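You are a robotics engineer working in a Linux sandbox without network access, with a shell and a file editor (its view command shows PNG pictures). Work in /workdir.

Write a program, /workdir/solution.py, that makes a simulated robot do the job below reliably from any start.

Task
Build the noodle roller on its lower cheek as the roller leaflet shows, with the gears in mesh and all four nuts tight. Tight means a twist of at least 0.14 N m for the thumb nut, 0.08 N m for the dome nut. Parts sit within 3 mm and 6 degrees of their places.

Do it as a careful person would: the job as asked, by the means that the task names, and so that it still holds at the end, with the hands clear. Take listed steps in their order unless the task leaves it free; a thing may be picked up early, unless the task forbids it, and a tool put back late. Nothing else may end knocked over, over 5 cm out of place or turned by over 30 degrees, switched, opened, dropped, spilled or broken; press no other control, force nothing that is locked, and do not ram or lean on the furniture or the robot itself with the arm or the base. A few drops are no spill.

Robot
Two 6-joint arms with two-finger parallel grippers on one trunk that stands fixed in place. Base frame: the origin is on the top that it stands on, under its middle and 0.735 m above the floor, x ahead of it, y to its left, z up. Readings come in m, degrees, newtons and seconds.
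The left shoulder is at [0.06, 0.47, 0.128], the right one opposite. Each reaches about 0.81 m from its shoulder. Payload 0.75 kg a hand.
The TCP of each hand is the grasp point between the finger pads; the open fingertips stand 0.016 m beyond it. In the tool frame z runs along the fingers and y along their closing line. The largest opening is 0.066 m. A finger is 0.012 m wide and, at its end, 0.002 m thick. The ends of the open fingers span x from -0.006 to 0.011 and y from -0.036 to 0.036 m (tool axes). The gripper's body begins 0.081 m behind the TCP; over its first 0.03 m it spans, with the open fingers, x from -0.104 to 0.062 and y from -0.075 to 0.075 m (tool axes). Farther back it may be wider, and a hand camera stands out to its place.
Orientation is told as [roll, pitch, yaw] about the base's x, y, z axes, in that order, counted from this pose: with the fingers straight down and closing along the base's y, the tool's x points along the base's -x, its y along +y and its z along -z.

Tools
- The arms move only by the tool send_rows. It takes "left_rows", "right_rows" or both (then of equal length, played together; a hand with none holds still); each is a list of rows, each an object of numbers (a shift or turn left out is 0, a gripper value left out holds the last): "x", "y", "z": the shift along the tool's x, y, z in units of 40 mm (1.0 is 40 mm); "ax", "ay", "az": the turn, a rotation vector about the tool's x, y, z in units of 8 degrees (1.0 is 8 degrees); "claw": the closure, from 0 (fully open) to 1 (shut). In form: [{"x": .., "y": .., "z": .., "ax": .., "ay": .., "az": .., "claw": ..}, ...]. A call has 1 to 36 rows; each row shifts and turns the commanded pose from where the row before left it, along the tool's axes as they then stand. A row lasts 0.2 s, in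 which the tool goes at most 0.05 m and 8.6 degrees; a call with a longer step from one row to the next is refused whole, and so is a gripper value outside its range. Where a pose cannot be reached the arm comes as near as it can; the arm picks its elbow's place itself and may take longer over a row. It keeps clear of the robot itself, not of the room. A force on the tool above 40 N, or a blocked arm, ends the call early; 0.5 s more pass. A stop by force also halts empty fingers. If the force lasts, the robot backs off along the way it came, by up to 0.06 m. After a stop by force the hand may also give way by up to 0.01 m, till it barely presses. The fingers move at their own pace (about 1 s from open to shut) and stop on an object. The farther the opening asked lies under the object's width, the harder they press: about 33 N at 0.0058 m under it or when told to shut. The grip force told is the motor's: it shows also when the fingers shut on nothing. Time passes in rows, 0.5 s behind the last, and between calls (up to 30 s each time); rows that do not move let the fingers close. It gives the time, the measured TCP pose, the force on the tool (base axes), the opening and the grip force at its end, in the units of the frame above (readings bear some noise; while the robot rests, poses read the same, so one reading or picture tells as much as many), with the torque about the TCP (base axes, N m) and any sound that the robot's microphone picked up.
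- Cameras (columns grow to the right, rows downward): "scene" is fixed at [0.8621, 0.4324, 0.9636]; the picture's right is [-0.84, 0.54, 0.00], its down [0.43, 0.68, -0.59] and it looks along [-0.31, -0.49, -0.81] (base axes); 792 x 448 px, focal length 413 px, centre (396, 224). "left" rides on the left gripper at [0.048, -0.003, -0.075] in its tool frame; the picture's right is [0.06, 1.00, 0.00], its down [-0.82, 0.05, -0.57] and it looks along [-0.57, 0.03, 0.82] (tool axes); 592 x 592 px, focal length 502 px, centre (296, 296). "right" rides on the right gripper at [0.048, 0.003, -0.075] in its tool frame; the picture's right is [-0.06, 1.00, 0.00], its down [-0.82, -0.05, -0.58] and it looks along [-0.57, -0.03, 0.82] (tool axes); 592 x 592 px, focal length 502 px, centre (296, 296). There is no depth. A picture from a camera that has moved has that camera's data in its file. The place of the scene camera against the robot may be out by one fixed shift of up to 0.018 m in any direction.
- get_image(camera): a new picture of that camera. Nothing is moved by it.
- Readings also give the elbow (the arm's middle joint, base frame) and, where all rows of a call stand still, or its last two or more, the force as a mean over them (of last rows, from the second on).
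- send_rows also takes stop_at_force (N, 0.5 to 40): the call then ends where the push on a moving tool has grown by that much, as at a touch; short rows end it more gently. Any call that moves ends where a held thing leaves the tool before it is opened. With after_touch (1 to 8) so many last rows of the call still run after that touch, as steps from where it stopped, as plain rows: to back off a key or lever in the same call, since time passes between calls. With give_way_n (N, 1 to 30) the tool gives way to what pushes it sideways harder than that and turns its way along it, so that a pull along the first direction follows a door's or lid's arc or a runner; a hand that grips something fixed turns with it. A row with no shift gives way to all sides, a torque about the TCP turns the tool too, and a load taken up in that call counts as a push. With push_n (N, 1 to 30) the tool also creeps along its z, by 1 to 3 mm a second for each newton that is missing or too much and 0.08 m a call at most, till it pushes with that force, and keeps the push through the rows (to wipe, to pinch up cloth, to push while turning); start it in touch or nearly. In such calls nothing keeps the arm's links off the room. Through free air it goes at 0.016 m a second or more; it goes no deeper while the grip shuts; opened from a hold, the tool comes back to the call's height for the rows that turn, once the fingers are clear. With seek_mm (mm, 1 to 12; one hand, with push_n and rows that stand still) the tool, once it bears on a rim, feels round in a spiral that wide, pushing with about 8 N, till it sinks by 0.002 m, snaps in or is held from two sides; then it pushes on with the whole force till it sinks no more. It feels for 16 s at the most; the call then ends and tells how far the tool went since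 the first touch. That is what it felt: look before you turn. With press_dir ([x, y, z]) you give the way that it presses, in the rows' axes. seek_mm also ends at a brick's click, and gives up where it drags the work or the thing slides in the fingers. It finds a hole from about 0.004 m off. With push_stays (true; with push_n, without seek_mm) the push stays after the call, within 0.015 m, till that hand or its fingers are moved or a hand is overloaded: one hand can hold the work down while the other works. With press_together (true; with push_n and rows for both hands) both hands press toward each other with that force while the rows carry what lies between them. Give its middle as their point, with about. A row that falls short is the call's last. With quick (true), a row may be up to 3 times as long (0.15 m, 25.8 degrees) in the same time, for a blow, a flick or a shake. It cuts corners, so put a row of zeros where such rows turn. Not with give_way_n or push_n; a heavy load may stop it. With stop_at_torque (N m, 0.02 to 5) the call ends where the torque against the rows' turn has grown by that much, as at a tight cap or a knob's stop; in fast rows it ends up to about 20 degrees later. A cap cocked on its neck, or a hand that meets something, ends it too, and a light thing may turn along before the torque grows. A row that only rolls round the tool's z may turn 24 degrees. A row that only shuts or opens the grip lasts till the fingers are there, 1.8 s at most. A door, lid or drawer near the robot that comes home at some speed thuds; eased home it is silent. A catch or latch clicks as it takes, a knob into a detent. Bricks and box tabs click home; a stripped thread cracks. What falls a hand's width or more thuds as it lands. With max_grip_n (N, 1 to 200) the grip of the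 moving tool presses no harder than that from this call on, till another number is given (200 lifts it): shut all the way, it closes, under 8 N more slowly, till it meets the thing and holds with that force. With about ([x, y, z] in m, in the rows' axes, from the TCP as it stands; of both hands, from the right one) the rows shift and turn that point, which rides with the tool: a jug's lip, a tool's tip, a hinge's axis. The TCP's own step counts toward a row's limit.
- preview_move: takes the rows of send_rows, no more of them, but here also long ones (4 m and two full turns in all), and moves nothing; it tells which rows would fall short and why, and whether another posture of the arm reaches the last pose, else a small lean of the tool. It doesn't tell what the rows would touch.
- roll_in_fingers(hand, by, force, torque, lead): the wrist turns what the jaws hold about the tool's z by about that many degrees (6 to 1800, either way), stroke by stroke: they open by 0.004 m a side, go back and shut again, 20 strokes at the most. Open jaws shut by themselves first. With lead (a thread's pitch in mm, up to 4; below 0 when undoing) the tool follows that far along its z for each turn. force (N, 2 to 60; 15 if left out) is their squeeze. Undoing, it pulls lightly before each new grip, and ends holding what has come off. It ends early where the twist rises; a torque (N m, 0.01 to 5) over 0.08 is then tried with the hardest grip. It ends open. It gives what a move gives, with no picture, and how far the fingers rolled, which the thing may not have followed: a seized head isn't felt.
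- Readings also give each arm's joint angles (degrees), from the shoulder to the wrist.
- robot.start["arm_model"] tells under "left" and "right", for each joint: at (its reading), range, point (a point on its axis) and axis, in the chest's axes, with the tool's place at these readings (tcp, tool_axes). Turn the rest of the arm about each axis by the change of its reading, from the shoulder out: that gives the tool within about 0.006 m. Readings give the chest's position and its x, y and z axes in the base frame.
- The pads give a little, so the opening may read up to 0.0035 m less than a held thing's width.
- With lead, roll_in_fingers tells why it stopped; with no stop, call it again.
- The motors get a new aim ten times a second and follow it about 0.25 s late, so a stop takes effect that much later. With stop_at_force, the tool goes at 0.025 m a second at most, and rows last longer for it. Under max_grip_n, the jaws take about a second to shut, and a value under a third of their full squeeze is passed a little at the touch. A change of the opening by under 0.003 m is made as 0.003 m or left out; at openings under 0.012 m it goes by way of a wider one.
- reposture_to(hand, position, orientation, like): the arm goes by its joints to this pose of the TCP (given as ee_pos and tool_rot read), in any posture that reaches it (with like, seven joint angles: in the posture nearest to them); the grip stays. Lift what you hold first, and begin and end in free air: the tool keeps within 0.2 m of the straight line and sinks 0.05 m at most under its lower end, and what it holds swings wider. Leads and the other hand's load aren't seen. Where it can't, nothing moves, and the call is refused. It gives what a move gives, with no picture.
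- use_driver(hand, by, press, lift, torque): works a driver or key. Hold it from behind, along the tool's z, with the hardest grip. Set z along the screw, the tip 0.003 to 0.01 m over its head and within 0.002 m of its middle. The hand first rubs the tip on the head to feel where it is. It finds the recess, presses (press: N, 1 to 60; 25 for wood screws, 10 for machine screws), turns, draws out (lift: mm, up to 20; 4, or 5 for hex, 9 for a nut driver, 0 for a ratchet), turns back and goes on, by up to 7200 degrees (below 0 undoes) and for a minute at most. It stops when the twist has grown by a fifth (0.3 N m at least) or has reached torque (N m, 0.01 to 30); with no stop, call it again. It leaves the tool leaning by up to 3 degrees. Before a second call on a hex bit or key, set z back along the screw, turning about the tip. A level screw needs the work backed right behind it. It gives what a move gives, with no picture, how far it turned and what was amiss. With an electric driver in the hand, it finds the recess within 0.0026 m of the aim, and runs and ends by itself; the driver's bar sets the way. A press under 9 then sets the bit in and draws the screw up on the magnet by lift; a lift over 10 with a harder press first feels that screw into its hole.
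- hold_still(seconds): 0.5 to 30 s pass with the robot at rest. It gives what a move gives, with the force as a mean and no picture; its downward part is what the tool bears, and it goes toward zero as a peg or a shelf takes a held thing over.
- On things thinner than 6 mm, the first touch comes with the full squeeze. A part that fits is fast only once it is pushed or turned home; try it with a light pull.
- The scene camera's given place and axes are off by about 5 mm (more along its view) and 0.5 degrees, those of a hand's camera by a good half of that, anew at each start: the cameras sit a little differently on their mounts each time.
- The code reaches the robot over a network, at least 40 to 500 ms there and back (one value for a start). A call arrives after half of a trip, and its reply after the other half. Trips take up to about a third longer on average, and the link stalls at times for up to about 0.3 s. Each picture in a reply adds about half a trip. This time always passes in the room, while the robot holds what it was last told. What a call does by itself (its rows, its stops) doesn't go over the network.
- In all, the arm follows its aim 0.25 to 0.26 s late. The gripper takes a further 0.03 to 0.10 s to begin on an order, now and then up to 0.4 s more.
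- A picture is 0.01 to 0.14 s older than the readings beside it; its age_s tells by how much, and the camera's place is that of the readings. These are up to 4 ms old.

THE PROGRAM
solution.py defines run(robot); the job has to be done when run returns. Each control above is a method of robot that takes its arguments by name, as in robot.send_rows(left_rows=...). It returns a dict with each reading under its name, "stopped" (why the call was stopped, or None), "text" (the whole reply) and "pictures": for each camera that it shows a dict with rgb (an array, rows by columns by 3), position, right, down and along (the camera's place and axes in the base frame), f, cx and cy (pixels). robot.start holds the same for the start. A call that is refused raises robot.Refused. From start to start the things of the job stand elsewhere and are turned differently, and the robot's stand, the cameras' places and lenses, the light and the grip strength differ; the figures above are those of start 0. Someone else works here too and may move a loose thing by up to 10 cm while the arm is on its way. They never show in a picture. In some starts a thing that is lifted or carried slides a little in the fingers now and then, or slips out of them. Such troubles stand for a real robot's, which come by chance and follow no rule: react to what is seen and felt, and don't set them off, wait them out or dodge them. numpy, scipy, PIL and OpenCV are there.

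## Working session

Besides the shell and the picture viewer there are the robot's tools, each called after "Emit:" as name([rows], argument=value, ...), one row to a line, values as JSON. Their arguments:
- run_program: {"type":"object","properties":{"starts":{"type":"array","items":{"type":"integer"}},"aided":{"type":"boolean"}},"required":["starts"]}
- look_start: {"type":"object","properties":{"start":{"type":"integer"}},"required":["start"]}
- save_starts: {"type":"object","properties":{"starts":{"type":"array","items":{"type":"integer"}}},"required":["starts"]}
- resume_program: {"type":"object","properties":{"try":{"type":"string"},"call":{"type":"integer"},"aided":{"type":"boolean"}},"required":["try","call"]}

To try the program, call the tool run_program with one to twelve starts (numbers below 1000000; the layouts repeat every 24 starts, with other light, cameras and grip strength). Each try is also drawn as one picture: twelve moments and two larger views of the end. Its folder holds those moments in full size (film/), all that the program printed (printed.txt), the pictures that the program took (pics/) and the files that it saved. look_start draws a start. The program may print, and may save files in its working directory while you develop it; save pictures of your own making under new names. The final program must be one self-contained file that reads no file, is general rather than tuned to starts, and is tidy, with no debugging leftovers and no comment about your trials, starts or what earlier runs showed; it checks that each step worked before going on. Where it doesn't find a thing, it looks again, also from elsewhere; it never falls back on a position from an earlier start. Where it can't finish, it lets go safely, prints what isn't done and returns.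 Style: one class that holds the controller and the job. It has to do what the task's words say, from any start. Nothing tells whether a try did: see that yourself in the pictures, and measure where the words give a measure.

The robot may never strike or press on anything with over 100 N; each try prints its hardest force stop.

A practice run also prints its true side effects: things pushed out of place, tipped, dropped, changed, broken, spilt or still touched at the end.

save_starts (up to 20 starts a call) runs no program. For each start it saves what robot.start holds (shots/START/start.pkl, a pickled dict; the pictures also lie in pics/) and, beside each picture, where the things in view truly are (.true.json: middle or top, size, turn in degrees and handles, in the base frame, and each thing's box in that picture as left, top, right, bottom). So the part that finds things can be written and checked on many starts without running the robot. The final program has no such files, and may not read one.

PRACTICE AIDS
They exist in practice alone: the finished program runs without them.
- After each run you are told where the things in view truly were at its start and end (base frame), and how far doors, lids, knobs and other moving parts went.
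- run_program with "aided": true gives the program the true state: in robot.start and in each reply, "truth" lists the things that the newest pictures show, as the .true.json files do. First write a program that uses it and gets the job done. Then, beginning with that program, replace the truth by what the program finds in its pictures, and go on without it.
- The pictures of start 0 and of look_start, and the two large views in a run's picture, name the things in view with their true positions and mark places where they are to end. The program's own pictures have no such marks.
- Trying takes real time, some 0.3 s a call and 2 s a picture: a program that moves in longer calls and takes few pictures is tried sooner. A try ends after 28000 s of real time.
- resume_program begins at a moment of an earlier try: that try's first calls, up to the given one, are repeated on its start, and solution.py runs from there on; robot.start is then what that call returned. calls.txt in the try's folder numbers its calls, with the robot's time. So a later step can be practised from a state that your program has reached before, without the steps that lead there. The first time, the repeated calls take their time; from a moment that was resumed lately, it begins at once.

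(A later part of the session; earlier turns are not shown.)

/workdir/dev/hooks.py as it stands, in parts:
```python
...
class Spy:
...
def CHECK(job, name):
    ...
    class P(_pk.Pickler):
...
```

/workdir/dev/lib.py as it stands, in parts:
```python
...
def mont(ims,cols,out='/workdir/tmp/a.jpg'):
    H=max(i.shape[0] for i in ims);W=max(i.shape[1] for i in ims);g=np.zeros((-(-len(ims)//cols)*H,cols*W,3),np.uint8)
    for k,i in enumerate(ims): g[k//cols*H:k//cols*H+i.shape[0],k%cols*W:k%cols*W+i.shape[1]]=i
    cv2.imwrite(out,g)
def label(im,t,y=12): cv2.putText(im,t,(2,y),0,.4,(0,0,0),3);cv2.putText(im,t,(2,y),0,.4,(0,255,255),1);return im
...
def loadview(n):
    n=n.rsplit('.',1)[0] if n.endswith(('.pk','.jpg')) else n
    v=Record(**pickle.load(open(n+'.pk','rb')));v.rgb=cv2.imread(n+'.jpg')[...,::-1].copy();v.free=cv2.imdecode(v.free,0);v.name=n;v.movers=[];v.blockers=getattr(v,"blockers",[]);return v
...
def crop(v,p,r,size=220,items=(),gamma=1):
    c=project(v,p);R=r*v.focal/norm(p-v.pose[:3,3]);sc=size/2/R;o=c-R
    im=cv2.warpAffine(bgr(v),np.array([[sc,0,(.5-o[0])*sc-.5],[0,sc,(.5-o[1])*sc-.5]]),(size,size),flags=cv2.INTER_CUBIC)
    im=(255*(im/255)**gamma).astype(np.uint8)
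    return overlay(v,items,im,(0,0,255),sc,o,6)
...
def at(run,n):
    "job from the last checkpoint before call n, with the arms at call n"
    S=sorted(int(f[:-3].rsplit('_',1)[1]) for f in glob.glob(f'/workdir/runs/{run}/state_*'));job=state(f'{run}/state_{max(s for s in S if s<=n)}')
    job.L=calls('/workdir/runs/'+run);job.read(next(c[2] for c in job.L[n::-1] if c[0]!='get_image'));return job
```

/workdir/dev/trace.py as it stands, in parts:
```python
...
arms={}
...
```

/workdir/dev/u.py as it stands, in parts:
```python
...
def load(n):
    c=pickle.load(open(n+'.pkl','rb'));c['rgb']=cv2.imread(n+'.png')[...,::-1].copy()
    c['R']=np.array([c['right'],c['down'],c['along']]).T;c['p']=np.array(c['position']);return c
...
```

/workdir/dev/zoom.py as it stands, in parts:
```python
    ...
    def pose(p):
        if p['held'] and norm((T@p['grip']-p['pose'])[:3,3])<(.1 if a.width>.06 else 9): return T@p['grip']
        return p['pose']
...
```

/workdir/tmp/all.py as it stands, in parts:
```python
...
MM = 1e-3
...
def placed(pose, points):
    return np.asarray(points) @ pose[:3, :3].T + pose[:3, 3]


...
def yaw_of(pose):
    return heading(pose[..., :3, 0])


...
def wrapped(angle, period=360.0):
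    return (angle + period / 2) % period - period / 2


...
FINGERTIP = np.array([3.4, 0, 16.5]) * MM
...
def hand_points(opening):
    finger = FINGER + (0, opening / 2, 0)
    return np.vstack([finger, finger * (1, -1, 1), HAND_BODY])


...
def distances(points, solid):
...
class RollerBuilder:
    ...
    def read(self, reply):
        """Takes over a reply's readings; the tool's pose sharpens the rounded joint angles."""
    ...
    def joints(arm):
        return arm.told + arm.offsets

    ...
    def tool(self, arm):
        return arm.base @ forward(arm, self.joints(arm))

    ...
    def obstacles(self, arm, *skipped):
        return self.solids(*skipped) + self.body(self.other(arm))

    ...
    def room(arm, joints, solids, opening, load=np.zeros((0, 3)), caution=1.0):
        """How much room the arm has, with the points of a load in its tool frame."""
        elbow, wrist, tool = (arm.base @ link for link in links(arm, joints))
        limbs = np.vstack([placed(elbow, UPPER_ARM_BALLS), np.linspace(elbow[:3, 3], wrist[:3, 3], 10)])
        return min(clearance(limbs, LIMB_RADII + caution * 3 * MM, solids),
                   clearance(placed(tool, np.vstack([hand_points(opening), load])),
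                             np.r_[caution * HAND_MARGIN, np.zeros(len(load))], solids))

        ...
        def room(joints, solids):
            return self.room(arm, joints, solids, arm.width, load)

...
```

View /workdir/tmp/a.jpg

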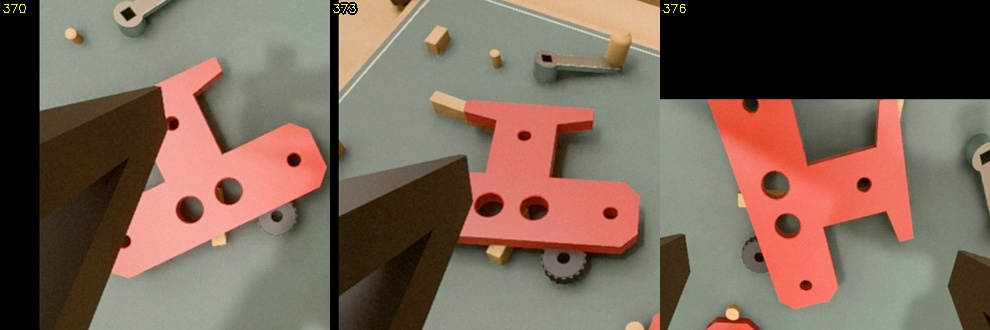

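```bash
cd /workdir && sed -n '/CHECK dome nut/,/^\[1180 /p' runs/024_start56/log.txt | cut -c1-150 | head -30; echo; sed -n '/CHECK dome nut/,/CHECK screw/p' runs/024_start54/log.txt | cut -c1-150 | head -22
```

```text
[1035 1872s] CHECK dome nut
[1039 1884s] pick dome nut left L-50 c4  [ 0.32  1.49 -0.03] 0.65
[1045 1890s] grip dome nut [-0.03 -0.39 -0.    2.39  0.08 -0.03] 0.63 0.0205
[1049 1894s] grip dome nut [-0.07 -0.55 -0.   -0.5  -0.21  0.23] 0.63 0.0205
[1049 1894s] see [-0.07 -0.9  -0.   -0.15  0.14  0.2 ] 0.72 A [-0.16 -0.2  -1.19  0.06 -0.12 -0.2 ] O [ 0.11 -0.46  0.45] M [0.32 0.47]
[1054 1901s]  low 8 0 0.0 [0.48 0.62 6.3 ]
[1059 1905s] see [-0.41  0.44  0.    0.28  0.01 -1.06] 0.42 A [-0.06 -0.11 -1.25 -0.03 -0.46 -0.29] O [ 0.01 -0.79  0.29] M [0.29 0.34]
[1059 1905s] seated dome nut [-0.05  0.35 37.52] yaw 0.3
[1065 1914s] TROUBLE the fingers missed the dome nut
[1077 1941s] on mate dome nut [  0.66  -1.8  -17.01] 0.55
[1086 1958s] confirm dome nut [-11.54  -6.28   0.38   7.12 -10.18  -0.56] 0.46
[1086 1958s] detect dome nut 0.56 [-106. -164.    9.]
[1086 1958s] detect dome nut 0.59 [-86.   12.   17.4]
[1086 1958s] detect dome nut 0.57 [-86.   36.   17.4]
[1086 1958s] detect dome nut 0.29 [-50.  32.  21.]
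[1086 1958s] detect dome nut 0.29 [-82.  -84.   19.8]
[1086 1958s] detect None 0.0 [ 0.65 15.87 22.  ]
[1086 1958s] detect None 0.0 [ 0.65 15.87 32.  ]
[1095 1979s] detect None 0.0 [  0.65  15.87 141.  ]
[1180 2080s] detect dome nut 0.34 [-82.  288.   19.8]

[909 1752s] CHECK dome nut
[914 1770s] pick dome nut left L132 c24 stage [-0.17 -0.32  0.01] 0.55
[925 1781s] grip dome nut [ -0.08   7.29  -0.01  -5.6   -0.09 -13.69] 0.34 0.0212
[925 1781s] TROUBLE the dome nut is not seen in the fingers
[926 1783s]   !! send_rows ['stopped in row 1 (left hand): the held thing left the tool; the commanded pose is now the measured one']
[926 1783s] TROUBLE the left arm reported: stopped in row 1 (left hand): the held thing left the tool; the commanded pose is now the measured one
[937 1802s] confirm dome nut [ -7.5  -30.01  -0.01 -14.55 -19.52  -8.73] 0.24
[937 1802s] detect dome nut 0.78 [162.  396.   11.4]
[941 1812s] pick dome nut left L36 c5  [-0.12 -0.36 -0.02] 0.64
[949 1820s] grip dome nut [-0.02  1.03 -0.   -0.84  0.17 -1.43] 0.78 0.0205
[954 1832s] grip dome nut [ 0.07  1.5  -0.    0.51 -0.1   1.74] 0.76 0.0205
[954 1832s] see [ 0.02  0.37 -0.   -0.05 -0.01 -0.21] 0.79 A [ 0.01 -0.29  0.48  0.73  0.55 -0.16] O [ 0.15 -0.03 -0.23] M [-0.39 -0.  ]
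[958 1840s]  low 8 0 0.0 [ 0.2  -0.3   6.12]
[963 1845s] see [-0.24  0.09  0.    0.   -0.02 -0.32] 0.75 A [-0.22 -0.26  0.4   0.91  0.53  0.03] O [ 0.34 -0.05 -0.  ] M [-0.65  0.41]
[963 1845s] seated dome nut [ 0.32 -0.3   5.19] yaw -0.0
[963 1845s] CHECK screw
```

```bash
cd /workdir && sed -n '/CHECK dome nut/,/CHECK screw/p' runs/024_start47/log.txt | cut -c1-72 | grep -v "see \[" | head -50
```

```text
[799 1460s] CHECK dome nut
[804 1473s] pick dome nut left L-84 c7  [-0.06  0.16  0.  ] 0.62
[812 1481s] grip dome nut [-0.07  0.62 -0.    1.99  0.04  0.7 ] 0.70 0.0
[817 1491s] grip dome nut [-0.07  0.29 -0.    0.8  -0.01  0.21] 0.64 0.0
[823 1499s]  low 8 0 0.0 [-0.54 -0.1  10.19]
[824 1502s]  low 2 2 1.3 [ 0.17 -0.44 10.14]
[825 1505s]  low 2 4 1.3 [-2.57  0.64 10.17]
[828 1506s] grip dome nut [-0.02 -0.12  0.   -0.27  0.1  -0.01] 0.67 0.0
[835 1515s]  low 8 0 0.0 [-0.23  0.12 10.1 ]
[836 1518s]  low 2 2 1.3 [ 0.83 -0.74 10.09]
[837 1521s]  low 2 4 1.3 [-0.81  0.07  9.85]
[840 1522s] grip dome nut [-0.03  0.06 -0.    0.22  0.01  0.11] 0.63 0.0
[842 1526s]  low 8 0 0.0 [ 0.02 -0.41  9.97]
[843 1530s]  low 2 2 1.3 [ 1.42 -1.17 10.18]
[844 1533s]  low 2 4 1.3 [-0.25 -0.11  9.69]
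[847 1534s] grip dome nut [ 0.01 -0.1  -0.    0.32  0.07  0.28] 0.67 0.0
[852 1541s]  low 8 0 0.0 [-0.17 -0.09  9.99]
[853 1544s]  low 2 2 1.3 [ 0.86 -0.52  9.83]
[854 1547s]  low 2 4 1.3 [-1.36 -0.13  9.78]
[857 1548s] grip dome nut [-0.11 -0.32  0.    0.04  0.    0.1 ] 0.69 0.0
[862 1555s]  low 8 0 0.0 [-0.06 -0.22 10.3 ]
[863 1558s]  low 2 2 1.3 [ 0.9  -0.4  10.29]
[864 1562s]  low 2 4 1.3 [ 0.36 -1.29 10.1 ]
[864 1562s] TROUBLE the dome nut does not enter
[867 1571s] grip dome nut [0.02 0.04 0.   1.29 0.   0.41] 0.74 0.0203
[882 1595s] confirm dome nut [-1.68 -0.37  0.65  0.4  -1.19  2.93] 0.78
[887 1605s] pick dome nut left L-44 c5  [-0.24 -0.21  0.  ] 0.67
[896 1614s] grip dome nut [-0.04 -0.44  0.    1.57  0.01 -0.41] 0.63 0.0
[901 1625s] grip dome nut [-0.03 -1.2  -0.   -0.8   0.01  0.56] 0.59 0.0
[907 1633s]  low 8 0 0.0 [0.43 0.15 5.93]
[912 1636s] seated dome nut [0.25 0.45 5.73] yaw 0.1
[912 1636s] CHECK screw
```

```bash
cd /workdir && cat > dev/zp.py <<'E'
# zp.py RUN x,y,z(mm) radius(mm) cols n... : raw crops round a point (RUN:n switches the run)
exec(open('/workdir/dev/lib.py').read())
run=sys.argv[1];p=np.array(list(map(float,sys.argv[2].split(','))))*MM;r=float(sys.argv[3])*MM
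S=int(os.environ.get('S',240));ims=[]
for n in sys.argv[5:]:
    if ':' in n: run,n=n.split(':')
    ims.append(label(crop(loadview(f'/workdir/runs/{run}/v/{int(n):04d}'),p,r,S,gamma=.8),n))
mont(ims,int(sys.argv[4]))
E
S=260 python3 dev/zp.py 024_start56 0,14.6,180 35 4 1048 1049 1058 1059 024_start47:816 817 839 840; python3 dev/trace.py 024_start56 1052 1058 | cut -c1-160;  grep "see \[" runs/024_start47/log.txt | grep "^\[8[1-5]" | cut -c1-170
```

```text
1052 l 1 tip [1.5 14.4 184.1] cmd- [0.8 0.1 11.0] lead [-0.26 -0.68 -0.38 0.78 0.23 -0.63] F [-4.4 3.3 -0.8] w20.5
1053 l 1 tip [1.1 14.7 183.9] cmd- [-1.0 -1.0 16.7] lead [0.00 -1.29 -0.40 0.56 0.07 -0.56] F [3.0 -1.2 -0.9] w20.5
1054 l 3 tip [0.9 14.5 177.3] cmd- [0.8 0.0 5.6] lead [-0.19 -0.58 0.44 1.02 -0.52 -1.07] F [1.1 -0.9 3.7] w20.5
1055 l 1 tip [-0.3 15.3 177.5] cmd- [2.7 -0.1 16.3] lead [-0.11 -1.29 -0.37 0.24 -0.60 -0.32] F [-0.6 0.8 -0.6] w20.5
1056 l 1 tip [0.4 16.0 176.7] cmd- [1.9 -0.8 17.1] lead [-0.09 -1.30 -0.38 0.55 -0.50 -0.51] F [-1.8 0.8 -1.8] w28.7
1057 l 4 tip [-0.7 16.5 200.0] cmd- [1.7 0.8 27.5] lead [-0.20 -1.85 -1.36 0.05 0.18 0.20] F [-0.9 -0.5 -5.2] w28.7
1058 img left
[817 1491s] see [-0.05  0.05 -0.   -0.27  0.01 -0.11] 0.64 A [ 0.04 -0.15 -0.02  1.08  0.3  -0.12] O [ 0.06 -0.01  0.13] M [ 0.03 -0.26]
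[828 1506s] see [-0.02 -0.14 -0.   -0.27 -0.02 -0.08] 0.68 A [ 0.02 -0.26 -0.03  0.98  0.52 -0.06] O [0.03 0.21 0.17] M [ 0.12 -0.15]
[840 1522s] see [-0.01 -0.01 -0.   -0.34 -0.08 -0.11] 0.64 A [-0.04 -0.15 -0.07  1.26  0.96 -0.12] O [0.25 0.62 0.08] M [-0.3  -0.74]
[847 1534s] see [ 0.02 -0.08 -0.    0.07 -0.01  0.02] 0.70 A [ 0.13 -0.3   0.08  1.15 -0.12  0.08] O [ 0.16 -0.41  0.17] M [ 0.12 -0.06]
[857 1548s] see [-0.01  0.17  0.   -0.16 -0.02 -0.08] 0.68 A [ 0.02 -0.1  -0.15  1.27  0.72 -0.34] O [0.22 0.5  0.08] M [ 0.13 -0.19]
```

View /workdir/tmp/a.jpg

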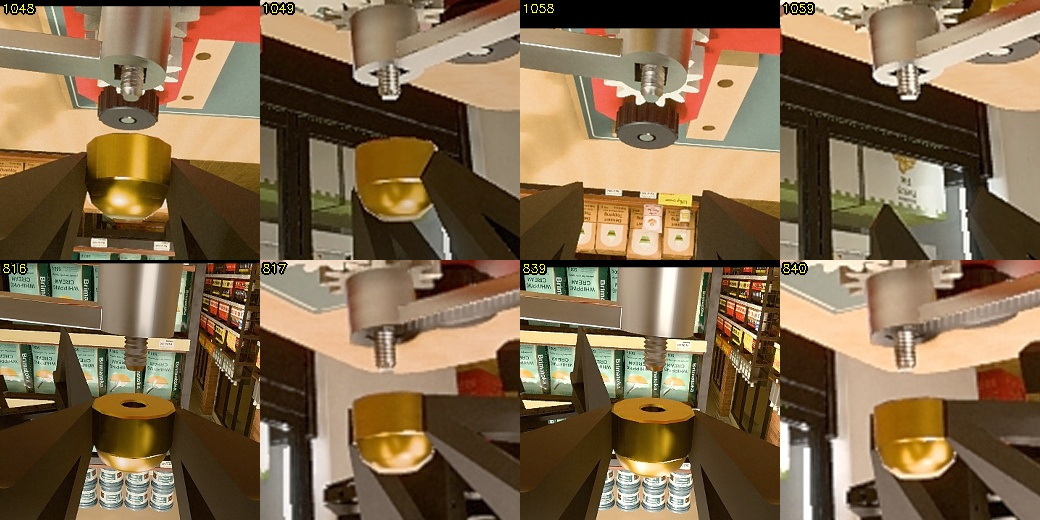

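```bash
cd /workdir && python3 dev/trace.py 024_start47 821 826 | cut -c1-160; cat > dev/near.py <<'E'
# near.py RUN hand n... : nearest solids to the arm at these calls
exec(open('/workdir/dev/lib.py').read())
run,h=sys.argv[1:3]
for n in map(int,sys.argv[3:]):
    job=at(run,n);a=job.arms[h];J=job.joints(a);T=job.tool(a);P=hand_points(a.width)
    r=sorted(((job.room(a,J,[so],a.width,caution=0)*1e3,i,so) for i,so in enumerate(job.obstacles(a))))[:3]
    print(n,J.round(),'tip',(placed(T,FINGERTIP)*1e3).round(),'z',T[:3,2],'torque',job.reply[h+'_torque'],[l for l in job.reply['text'].split('\n') if l.startswith(('hardest','stop'))])
    for x,_,so in r: d=distances(placed(T,P),so);print('    %.1f'%x,(so.pose[:3,3]*1e3).round(),'hand %.1f'%(d.min()*1e3),(P[d.argmin()]*1e3).round())
E
python3 dev/near.py 024_start47 left 822 823 825 | cut -c1-250; sed -n '/^\[97[0-9] /,/^\[1100 /p' runs/024_start48/log.txt | cut -c1-110 | grep -v "see \[\| low\|!!" | head -24;  python3 dev/near.py 024_start48 left 994 1023 1043 | cut -c1-330
```

```text
821 l 1 tip [-0.1 12.5 181.8] cmd- [-0.3 -0.6 19.7] lead [0.15 -1.69 -0.10 0.90 -0.20 -0.64] F [-0.3 0.2 -0.5] w20.3
822 l 1 tip [1.5 12.4 182.6] cmd- [-1.8 -0.5 19.0] lead [0.16 -1.73 -0.04 0.53 -0.01 -0.38] F [1.1 0.5 -1.0] w20.3
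823 l 3 tip [0.3 12.3 180.3] cmd- [1.5 1.5 4.9] lead [-0.15 -0.57 0.12 0.18 -0.27 -0.73] F [-4.7 2.3 4.6] w20.3
824 l 13 tip [1.0 11.9 180.2] cmd- [-1.8 -0.2 4.1] lead [0.09 -0.47 0.31 0.38 0.19 -0.25] F [2.3 0.2 4.5] w20.3
825 l 13 tip [-1.7 13.0 180.3] cmd- [-1.8 0.1 2.8] lead [0.08 -0.51 0.44 0.19 -0.02 -0.28] F [0.1 0.0 5.2] w20.3
826 l 2 tip [0.5 11.7 189.8] cmd- [-3.6 -2.1 28.0] lead [0.34 -2.25 -0.72 0.27 0.19 0.04] F [-0.6 0.2 -5.5] w20.3
822 [  33.   32.   86.   98.   65. -120.] tip [  2.  12. 183.] z [ 0.   -1.   -0.09] torque [0.05, 0.05, -0.15] []
    7.2 [  1.  14. 170.] hand 7.2 [  9. -10.  14.]
    11.3 [  1.  14. 157.] hand 11.3 [10. 10. 10.]
    12.0 [-33.  14. 161.] hand 12.0 [ 11. -10.   7.]
823 [  32.   33.   86.   98.   66. -120.] tip [  0.  12. 180.] z [-0.01 -1.   -0.09] torque [-0.02, 0.03, -0.06] []
    7.1 [  1.  14. 170.] hand 7.1 [ 9. 10. 14.]
    8.8 [  1.  14. 157.] hand 8.8 [10. 10. 10.]
    9.9 [-33.  14. 161.] hand 9.9 [ 11. -10.   7.]
825 [  33.   32.   87.   97.   65. -120.] tip [ -2.  13. 180.] z [-0.  -1.  -0.1] torque [-0.05, 0.04, -0.06] []
    5.1 [  1.  14. 170.] hand 5.1 [ 8. 10. 16.]
    8.7 [  1.  14. 157.] hand 8.7 [10. 10. 10.]
    10.0 [-33.  14. 161.] hand 10.0 [ 10. -10.  10.]
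[975 1975s] grip gear [-0.02  0.08  0.12 -0.49  0.    0.09] 0.86 0.0323
[975 1975s] mesh 8.327606447816141 7.8742772394003255
[982 1984s] seated gear [-0.15 -0.07 -0.28] yaw 4.0
[982 1984s] CHECK crank
[987 2009s] pick crank left L-48 c29 stage [ 0.27 -0.07  0.01] 0.62
[993 2017s] grip crank [ 0.28 22.2  -0.02  8.08  0.1  -3.81] 0.70 0.0151
[994 2024s] TROUBLE the left arm reported: stopped in row 27 (left hand): the arm was blocked (forearm on some
[999 2034s] grip crank [ 0.13 -0.09 -1.11 -0.95 -0.43  0.28] 0.60 0.0151
[1014 2060s] confirm crank [-0.33 -1.    0.17  2.94  2.78  1.18] 0.71
[1019 2080s] pick crank left L-48 c29 stage [13.58 -0.82  0.  ] 0.38
[1023 2088s] TROUBLE the fingers missed the crank
[1033 2104s] confirm crank [ 0.79 -2.53  0.15 -0.17  1.18 -1.76] 0.23
[1033 2104s] detect crank 0.7 [ 62. 216.  21.]
[1037 2128s] pick crank left L-48 c29 stage [ 0.84 -0.54  0.04] 0.51
[1042 2135s] grip crank [-0.38 21.22 -3.33  7.08 -0.06 -2.72] 0.64 0.0151
[1043 2142s] TROUBLE the left arm reported: stopped in row 24 (left hand): the arm was blocked (forearm on som
[1048 2152s] grip crank [-0.45  0.14  3.3  -1.74 -0.22  0.09] 0.68 0.0149
[1063 2178s] confirm crank [-1.07 -4.34  1.86  0.8   4.39 -0.02] 0.71
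[1068 2203s] pick crank left L-54 c30 stage [-1.34  0.21 -0.04] 0.56
[1075 2212s] grip crank [ 0.15 16.37  5.81  0.32  0.11 -1.31] 0.69 0.0151
[1078 2222s] grip crank [-0.02  0.13  1.09 -1.78  0.22  0.  ] 0.68 0.0151
[1092 2247s] confirm crank [ 0.56 -1.    0.18  1.14  4.75 -4.42] 0.81
[1097 2260s] pick crank left L-44 c10  [ 0.95 -0.79  0.02] 0.57
[1102 2267s] grip crank [ 0.38  0.88 -0.84 -0.54  0.17  0.22] 0.52 0.0153
994 [ 55.  21. 112. -76.  71. 141.] tip [-44. 307.  96.] z [ 0.8   0.47 -0.37] torque [-0.08, -0.09, -0.09] ['stops so far: 1', 'stopped in row 27 (left hand): the arm was blocked (forearm on something outside); the commanded pose is now the measured one']
    -15.4 [-206.   -1.  132.] hand -1.8 [  26.    6. -215.]
    15.0 [85.  0.  6.] hand 78.4 [ 8.  9. 16.]
    15.0 [  60. -250.   20.] hand 413.9 [  19.  -75. -101.]
1023 [ 14.  54.  50.  30. 103.  45.] tip [ -2. 303.  17.] z [-0.53 -0.37 -0.77] torque [-0.08, -0.13, 0.0] ['stops so far: 1']
    1.7 [85.  0.  6.] hand 1.7 [-2.  1. 16.]
    4.9 [ 30. 340.  19.] hand 4.9 [ -9.  13. -12.]
    13.7 [  60. -250.   20.] hand 461.7 [ 19. -75. -76.]
1043 [ 56.  26. 111. -79.  70. 148.] tip [-40. 295.  67.] z [ 0.81  0.46 -0.36] torque [-0.11, -0.01, -0.11] ['stops so far: 2', 'stopped in row 24 (left hand): the arm was blocked (forearm on something outside); the commanded pose is now the measured one']
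    -31.3 [-206.   -1.  132.] hand -1.8 [  26.    6. -186.]
    15.0 [85.  0.  6.] hand 48.3 [ 8.  8. 16.]
    15.0 [  60. -250.   20.] hand 396.9 [  19.  -75. -101.]
```

```bash
cd /workdir && sed -n '/CHECK gear/,/CHECK dome/p' runs/024_start58/log.txt | sed 's/ A \[.*//' | cut -c1-90 | grep -v "^\[[0-9]* [0-9]*s\] grip" | awk '/ low/{n++; if(n%4!=1) next} {print}' | head -90
```

```text
[706 1230s] CHECK gear
[712 1245s] pick gear left L-35 c9  [-0.13  1.4  -0.02] 0.74
[726 1264s] see [ 0.03  0.03 -0.03  0.23 -0.02 -0.14] 0.89
[733 1276s]  low 8 0 0.0 [-0.81 -0.42  2.77]
[739 1281s] see [ 0.03  0.01  0.   -0.08  0.    0.07] 0.84
[739 1281s] seated gear [ 0.3   0.16 -0.19] yaw -0.1
[739 1281s] CHECK gear
[744 1297s] pick gear left L-48 c8  [ 2.43 -0.13 -0.01] 0.59
[757 1317s] see [-0.    0.05 -0.07  0.01 -0.02 -0.01] 0.81
[760 1320s] see [-0.03  0.06 -0.06  0.09 -0.02 -0.05] 0.83
[766 1328s]  low 8 0 0.0 [ 0.42 -2.05 24.43]
[770 1341s]  low 2 16 1.3 [-0.03 -0.52 22.84]
[774 1352s]  low 2 8 1.3 [ 0.51 -1.33 22.77]
[779 1356s] see [ 0.01 -0.02 -0.02  0.3  -0.   -0.14] 0.82
[779 1356s] seated gear [ 0.36 -0.75 24.52] yaw 2.4
[786 1374s]  low 2 8 1.3 [-0.51 -1.38 23.5 ]
[792 1381s] see [ 0.05  0.04 -0.05  0.22  0.01 -0.15] 0.82
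[792 1381s] seated gear [ 0.04 -0.12 24.6 ] yaw 3.4
[799 1396s]  low 2 4 1.3 [-0.13 -1.21 22.71]
[806 1406s] see [ 0.04  0.01 -0.04  0.28 -0.   -0.16] 0.82
[806 1406s] seated gear [ 0.11 -0.56 24.61] yaw -0.0
[806 1406s] TROUBLE the gear does not go home
[816 1432s] on mate gear [ 0.04 -0.92 24.75] 0.78
[816 1432s] seated gear [ 0.04 -0.92 24.75] yaw -0.3
[823 1454s] pick gear right L-14 c1  [-0.28  0.15 -0.01] 0.81
[833 1464s] see [ 0.07  0.16  0.11 -0.4   0.06  0.42] 0.81
[839 1475s]  low 8 0 0.0 [ 0.62  1.24 24.51]
[843 1488s]  low 2 16 1.3 [-0.13 -0.27 21.76]
[847 1498s]  low 2 8 1.3 [ 0.34  0.62 21.71]
[850 1502s] see [ 0.05  0.04  0.07  0.08  0.02 -0.1 ] 0.83
[850 1502s] mesh 13.115914457530025 3.1375415713581414
[854 1513s]  low 2 4 1.3 [ 0.67  0.89 24.69]
[856 1513s] see [ 0.1   0.13  0.08 -0.1   0.03  0.09] 0.83
[856 1513s] mesh 14.971390611394682 2.982202459873848
[862 1524s] see [ 0.14  0.2   0.13 -0.17  0.03  0.16] 0.81
[862 1524s] mesh 15.08026562515832 7.644301691981972
[864 1528s]  low 8 0 0.0 [-0.15  0.28 24.37]
[868 1535s] see [ 0.11  0.06  0.08 -0.03  0.02  0.02] 0.82
[868 1535s] mesh 19.130958306524906 -1.9088409689265216
[871 1542s]  low 2 2 1.3 [-0.4   0.7  24.56]
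[874 1546s] see [ 0.04  0.15  0.06 -0.09  0.03  0.08] 0.82
[874 1546s] mesh 10.649742035396113 16.720644423524803
[878 1558s]  low 2 4 1.3 [ 0.61  0.21 23.91]
[880 1558s] see [ 0.09  0.09  0.07 -0.12  0.03  0.11] 0.82
[880 1558s] mesh 23.09292011368037 -11.628477998691096
[885 1571s]  low 8 0 0.0 [ 0.31  0.27 23.8 ]
[893 1584s] see [ 0.13  0.1   0.08 -0.07  0.02  0.09] 0.84
[893 1584s] seated gear [-0.23  0.23 -0.11] yaw 7.0
[893 1584s] CHECK crank
[899 1597s] pick crank left L-30 c6  [ 1.44 -0.74  0.04] 0.51
[909 1611s] see [ 0.3   0.5  -0.06  0.36 -0.04 -0.2 ] 0.67
[911 1616s]  low 8 0 0.0 [ 0.82  0.91 18.28]
[915 1623s]  low 8 0 0.0 [-0.48 -1.82  6.23]
[920 1633s]   !! send_rows ['heard: thud']
[923 1635s] see [ 0.74  1.52 -0.79  0.58  0.43 -0.56] 0.27
[923 1635s] TROUBLE the crank does not go home
[933 1662s] on mate crank [ 0.96 -0.2   8.71] 0.24
[942 1680s] confirm crank [-0.22 -0.44  1.24 -0.23  0.64 -0.75] 0.25
[942 1680s] detect None 0.0 [ 70. 164.  21.]
[942 1680s] detect None 0.0 [110. -16.  21.]
[942 1680s] detect crank 0.41 [-122.   24.    9.]
[942 1680s] detect crank 0.42 [-20.04  14.96  22.  ]
[942 1680s] detect crank 0.36 [-20.04  14.96  32.  ]
[951 1716s] detect crank 0.4 [-20.04  14.96 141.  ]
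[1037 1836s] confirm dome nut [-2.64 -1.39 -0.21  0.91 -0.06 -0.72] 0.79
[1037 1836s] detect crank 0.43 [-226. -236.    9.]
[1037 1836s] detect crank 0.1 [ 126. -180.   21.]
[1037 1836s] detect crank 0.4 [-146.  152.    9.]
[1037 1836s] detect crank 0.39 [-178.  172.    9.]
[1037 1836s] detect crank 0.68 [-126.   20.    9.]
[1039 1870s] TROUBLE the right arm finds no free way
[1048 1907s] confirm crank [-0.02 -4.25  0.43  0.45 -0.07 -0.82] 0.73
[1052 1922s] pick crank right L78 c15  [-0.49 -0.11  0.  ] 0.56
[1063 1951s] see [-0.02  0.26 -0.35  0.12 -0.16 -0.  ] 0.68
[1071 1960s]  low 8 0 0.0 [ 0.4   0.33 23.15]
[1075 1969s]  low 2 4 1.3 [-1.52  0.61 10.95]
[1079 1980s]  low 2 8 1.3 [-2.35  0.71  5.78]
[1083 1989s]  low 8 0 0.0 [-0.62  1.43  6.88]
[1087 2000s]  low 2 2 1.3 [1.1  2.37 7.02]
[1091 2011s]  low 2 4 1.3 [-0.76  0.61  5.07]
[1095 2022s]  low 2 4 1.3 [-1.44 -0.23  4.18]
[1099 2033s]  low 2 8 1.3 [-1.19  0.7   2.73]
[1104 2036s] see [-0.7   0.05 -1.39 -0.29  0.11  0.95] 0.46
[1104 2036s] TROUBLE the crank does not go home
[1114 2058s] on mate crank [ 0.51 -0.26 13.23] 0.73
[1114 2058s] seated crank [ 0.51 -0.26 13.23] yaw -14.8
[1120 2084s] pick crank right L6 c2  [-0.33  0.12 -0.  ] 0.72
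[1131 2097s] see [-0.27  0.11  0.95 -0.13 -0.06  0.45] 0.73
[1134 2101s] see [-0.46  0.07  0.37 -0.1  -0.17  0.37] 0.73
[1143 2113s] see [-0.51  0.17  0.24 -0.04 -0.05  0.19] 0.75
```

```bash
cd /workdir && sed -n '/^\[899 /,/^\[923 /p;/^\[1052 /,/^\[1075 /p' runs/024_start58/log.txt | sed 's/ A \[.*//' | cut -c1-90; S=250 python3 dev/zp.py 024_start58 -10,14.6,170 50 5 778 908 922 1062 1103 779 909 923 1063 1104; grep -h "low" runs/024_start58/log.txt | sed -n '/^\[76[5-9]/p;/^\[88[3-9]/p' | cut -c1-60
```

```text
[899 1597s] pick crank left L-30 c6  [ 1.44 -0.74  0.04] 0.51
[905 1604s] grip crank [ 0.24  0.14  0.97  0.04 -0.    1.3 ] 0.66 0.015
[909 1611s] grip crank [-0.41 -0.37  0.01 -0.28  0.07  0.18] 0.65 0.015
[909 1611s] see [ 0.3   0.5  -0.06  0.36 -0.04 -0.2 ] 0.67
[911 1616s]  low 8 0 0.0 [ 0.82  0.91 18.28]
[912 1618s]  low 8 0 0.0 [-0.94 -2.06  8.63]
[913 1619s]  low 8 0 0.0 [-0.74 -1.8   8.49]
[914 1622s]  low 2 2 1.3 [-0.64 -0.12  5.83]
[915 1623s]  low 8 0 0.0 [-0.48 -1.82  6.23]
[916 1627s]  low 2 2 1.3 [-1.73 -1.14  2.88]
[917 1628s]  low 8 0 0.0 [-1.62 -2.07  3.26]
[918 1631s]  low 2 2 1.3 [-2.51 -1.66  0.56]
[920 1633s]   !! send_rows ['heard: thud']
[923 1635s] see [ 0.74  1.52 -0.79  0.58  0.43 -0.56] 0.27
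[1052 1922s] pick crank right L78 c15  [-0.49 -0.11  0.  ] 0.56
[1057 1927s] grip crank [ 0.06  0.78 -1.66  0.04  0.04 -0.18] 0.62 0.0153
[1063 1951s] grip crank [-0.1  -2.39  2.59 -0.17  0.19  0.29] 0.65 0.0153
[1063 1951s] see [-0.02  0.26 -0.35  0.12 -0.16 -0.  ] 0.68
[1071 1960s]  low 8 0 0.0 [ 0.4   0.33 23.15]
[1072 1961s]  low 8 0 0.0 [ 0.28  0.45 16.48]
[1073 1962s]  low 8 0 0.0 [ 0.57  1.47 14.67]
[1074 1966s]  low 2 2 1.3 [ 0.2   1.79 13.42]
[1075 1969s]  low 2 4 1.3 [-1.52  0.61 10.95]
[765 1327s]  low 8 0 0.0 [ 0.43 -0.58 24.6 ]
[766 1328s]  low 8 0 0.0 [ 0.42 -2.05 24.43]
[767 1331s]  low 2 2 1.3 [ 0.26 -1.05 24.56]
[768 1334s]  low 2 4 1.3 [ 0.42 -1.79 24.41]
[769 1338s]  low 2 8 1.3 [ 0.25 -1.56 24.23]
[883 1566s]  low 2 2 1.3 [ 0.2   0.21 23.92]
[884 1569s]  low 2 4 1.3 [ 0.15  0.15 23.72]
[885 1571s]  low 8 0 0.0 [ 0.31  0.27 23.8 ]
[886 1574s]  low 2 2 1.3 [ 0.19  0.21 23.8 ]
[887 1577s]  low 2 4 1.3 [ 0.14  0.37 23.5 ]
[888 1580s]  low 2 8 1.3 [ 0.24  0.15 23.28]
```

View /workdir/tmp/a.jpg

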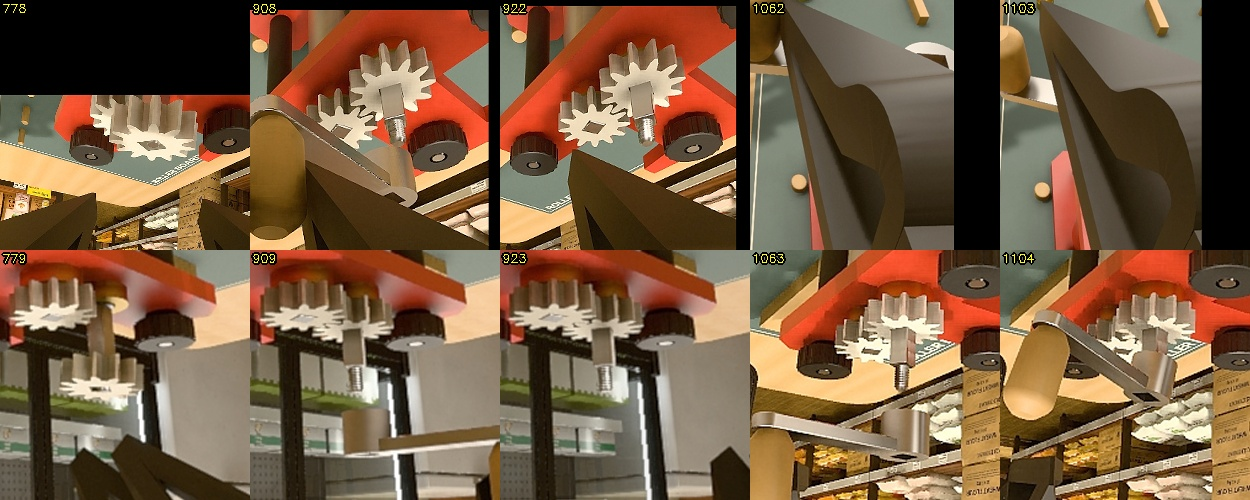

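```bash
cd /workdir && cat > tmp/yaw.py <<'E'
exec(open('/workdir/dev/lib.py').read())
import re
def hist(run):
    out=[]
    for f in sorted(glob.glob(f'/workdir/runs/{run}/v/*.pk'))[28:]:
        P=pickle.load(open(f,'rb'))['parts'];r={p['kind']:p for p in P}
        out.append((int(f[-7:-3]),*[None if r[k]['home'] is None else round(float(wrapped(yaw_of(r[k]['home']),90))) for k in('short roller','long roller')]))
    return out
for run in sys.argv[1:]:
    H=hist(run);C=[(int(m[0]),m[1]) for m in re.findall(r'\[(\d+) \d+s\] CHECK (.*)',open(f'/workdir/runs/{run}/log.txt').read())]
    s=[]
    for (n,k),(m,_) in zip(C,C[1:]):
        h=[x for x in H if n<x[0]<=m]
        if h and h[-1][2] is not None and k!='screw': s.append('%s %d/%d'%(k[:2],h[-1][1],h[-1][2]))
    print(run[4:],' '.join(s))
E
python3 tmp/yaw.py $(ls runs | grep '^024') | cut -c1-220
```

```text
start43 sl 15/-6 sl 14/-5 sl 15/-3 up 14/1 bu 13/0 bu 14/-2 th 15/0 th 14/-1 th 14/-1 ge 17/-4 ge 18/-2 cr 17/-5 do 16/-6
start44 sl 23/0 sl 18/1 sl 19/0 up 18/-1 bu 19/0 bu 21/2 th 21/1 th 15/-2 th 14/0 ge 19/3 ge 18/-3 cr 20/-1 do 21/0
start45 sl 18/2 sl 16/-1 sl 16/0 up 17/5 bu 15/0 bu 16/2 th 17/2 th 13/2 th 14/3 ge 18/2
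start46 sl 21/-1 sl 22/0 sl 23/-2 up 24/-2
start47 sl 19/-4 sl 19/-6 sl 20/-2 up 13/-4 bu 13/0 bu 13/1 th 13/3 th 13/-1 th 14/-4 ge 17/1 ge 15/4 cr 12/0 do 10/-3
start48 sl 13/-4 sl 13/-6 sl 13/-3 up 17/-1 bu 12/-2 bu 12/-4 th 13/-7 th 12/-3 th 12/-7 ge 13/-4 ge 14/2 cr 13/-2 do 13/-5
start50 sl 19/-3 sl 18/-2 sl 17/-2 up 11/-1 bu 12/-2 bu 10/-3 th 14/-2 th 13/-4 th 14/-7 ge 12/-4 ge 11/3 cr 13/-1 do 13/-2
start52 sl 18/-2 sl 19/-3 sl 20/-5 up 18/1 bu 19/-3 bu 19/-1 th 20/-1 th 18/1 th 17/-1 ge 20/-1 ge 19/-4 cr 19/-5 do 19/-5
start54 sl 15/-1 sl 15/-1 sl 14/1 up 16/5 bu 15/1 bu 17/1 th 17/4 th 15/5 th 14/2 ge 16/3 ge 16/-1 cr 15/-3 do 17/-5
start56 sl 12/-2 sl 13/6 sl 12/-2 up 14/-1 bu 14/0 bu 10/-1 th 14/1 th 12/3 th 13/3 ge 13/0 ge 13/0 cr 15/2 do 14/3
start58 sl 9/-4 sl 11/-5 sl 12/-4 up 13/-1 bu 12/-6 bu 13/-6 th 13/-3 th 12/1 th 11/6 ge 16/2 ge 15/-9 cr 12/-14 do 9/-13
start61 sl 12/0 sl 13/-1 sl 12/-1 up 12/1 bu 11/0 bu 13/0 th 13/3 th 13/0 th 12/-2 ge 13/-4 ge 14/2 cr 13/0 do 14/0
```

```bash
cd /workdir && ls && wc -l src/*.py
```

```text
__pycache__
dev
exp
lay
pics
runs
shots
solution.py
src
src_023
src_024
src_ctx3
src_ctx4
src_ctx5
src_ctx6
src_ctx7
src_ctx8
src_ctx9
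start0
tmp
   281 src/a_geometry.py
   220 src/b_shapes.py
   566 src/c_vision.py
   423 src/d_control.py
    88 src/e_finding.py
   222 src/f_planning.py
   273 src/g_handling.py
   167 src/h_nuts.py
    87 src/i_job.py
  2327 total
run 022: first batch with new nut code (CAP minutes in exp/full.py)
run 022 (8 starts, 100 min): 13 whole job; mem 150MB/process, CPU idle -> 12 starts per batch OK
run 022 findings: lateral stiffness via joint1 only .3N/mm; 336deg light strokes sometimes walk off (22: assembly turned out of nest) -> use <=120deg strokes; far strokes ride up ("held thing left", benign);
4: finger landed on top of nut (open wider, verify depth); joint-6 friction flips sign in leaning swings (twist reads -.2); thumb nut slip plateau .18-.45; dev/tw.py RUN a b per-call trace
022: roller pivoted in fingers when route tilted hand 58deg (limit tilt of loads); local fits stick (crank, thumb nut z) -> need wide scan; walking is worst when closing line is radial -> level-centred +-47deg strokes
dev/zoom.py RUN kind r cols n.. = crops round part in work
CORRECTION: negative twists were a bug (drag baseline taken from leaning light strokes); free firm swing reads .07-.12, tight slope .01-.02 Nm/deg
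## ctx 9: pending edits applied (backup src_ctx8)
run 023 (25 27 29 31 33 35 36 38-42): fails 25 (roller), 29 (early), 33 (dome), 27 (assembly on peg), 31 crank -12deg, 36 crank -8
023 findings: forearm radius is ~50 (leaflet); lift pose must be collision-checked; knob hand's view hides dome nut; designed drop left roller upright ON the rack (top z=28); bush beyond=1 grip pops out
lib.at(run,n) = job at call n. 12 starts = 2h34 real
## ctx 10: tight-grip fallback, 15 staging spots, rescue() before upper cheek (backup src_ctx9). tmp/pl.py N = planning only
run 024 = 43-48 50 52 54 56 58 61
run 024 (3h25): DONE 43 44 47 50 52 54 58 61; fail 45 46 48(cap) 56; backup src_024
```

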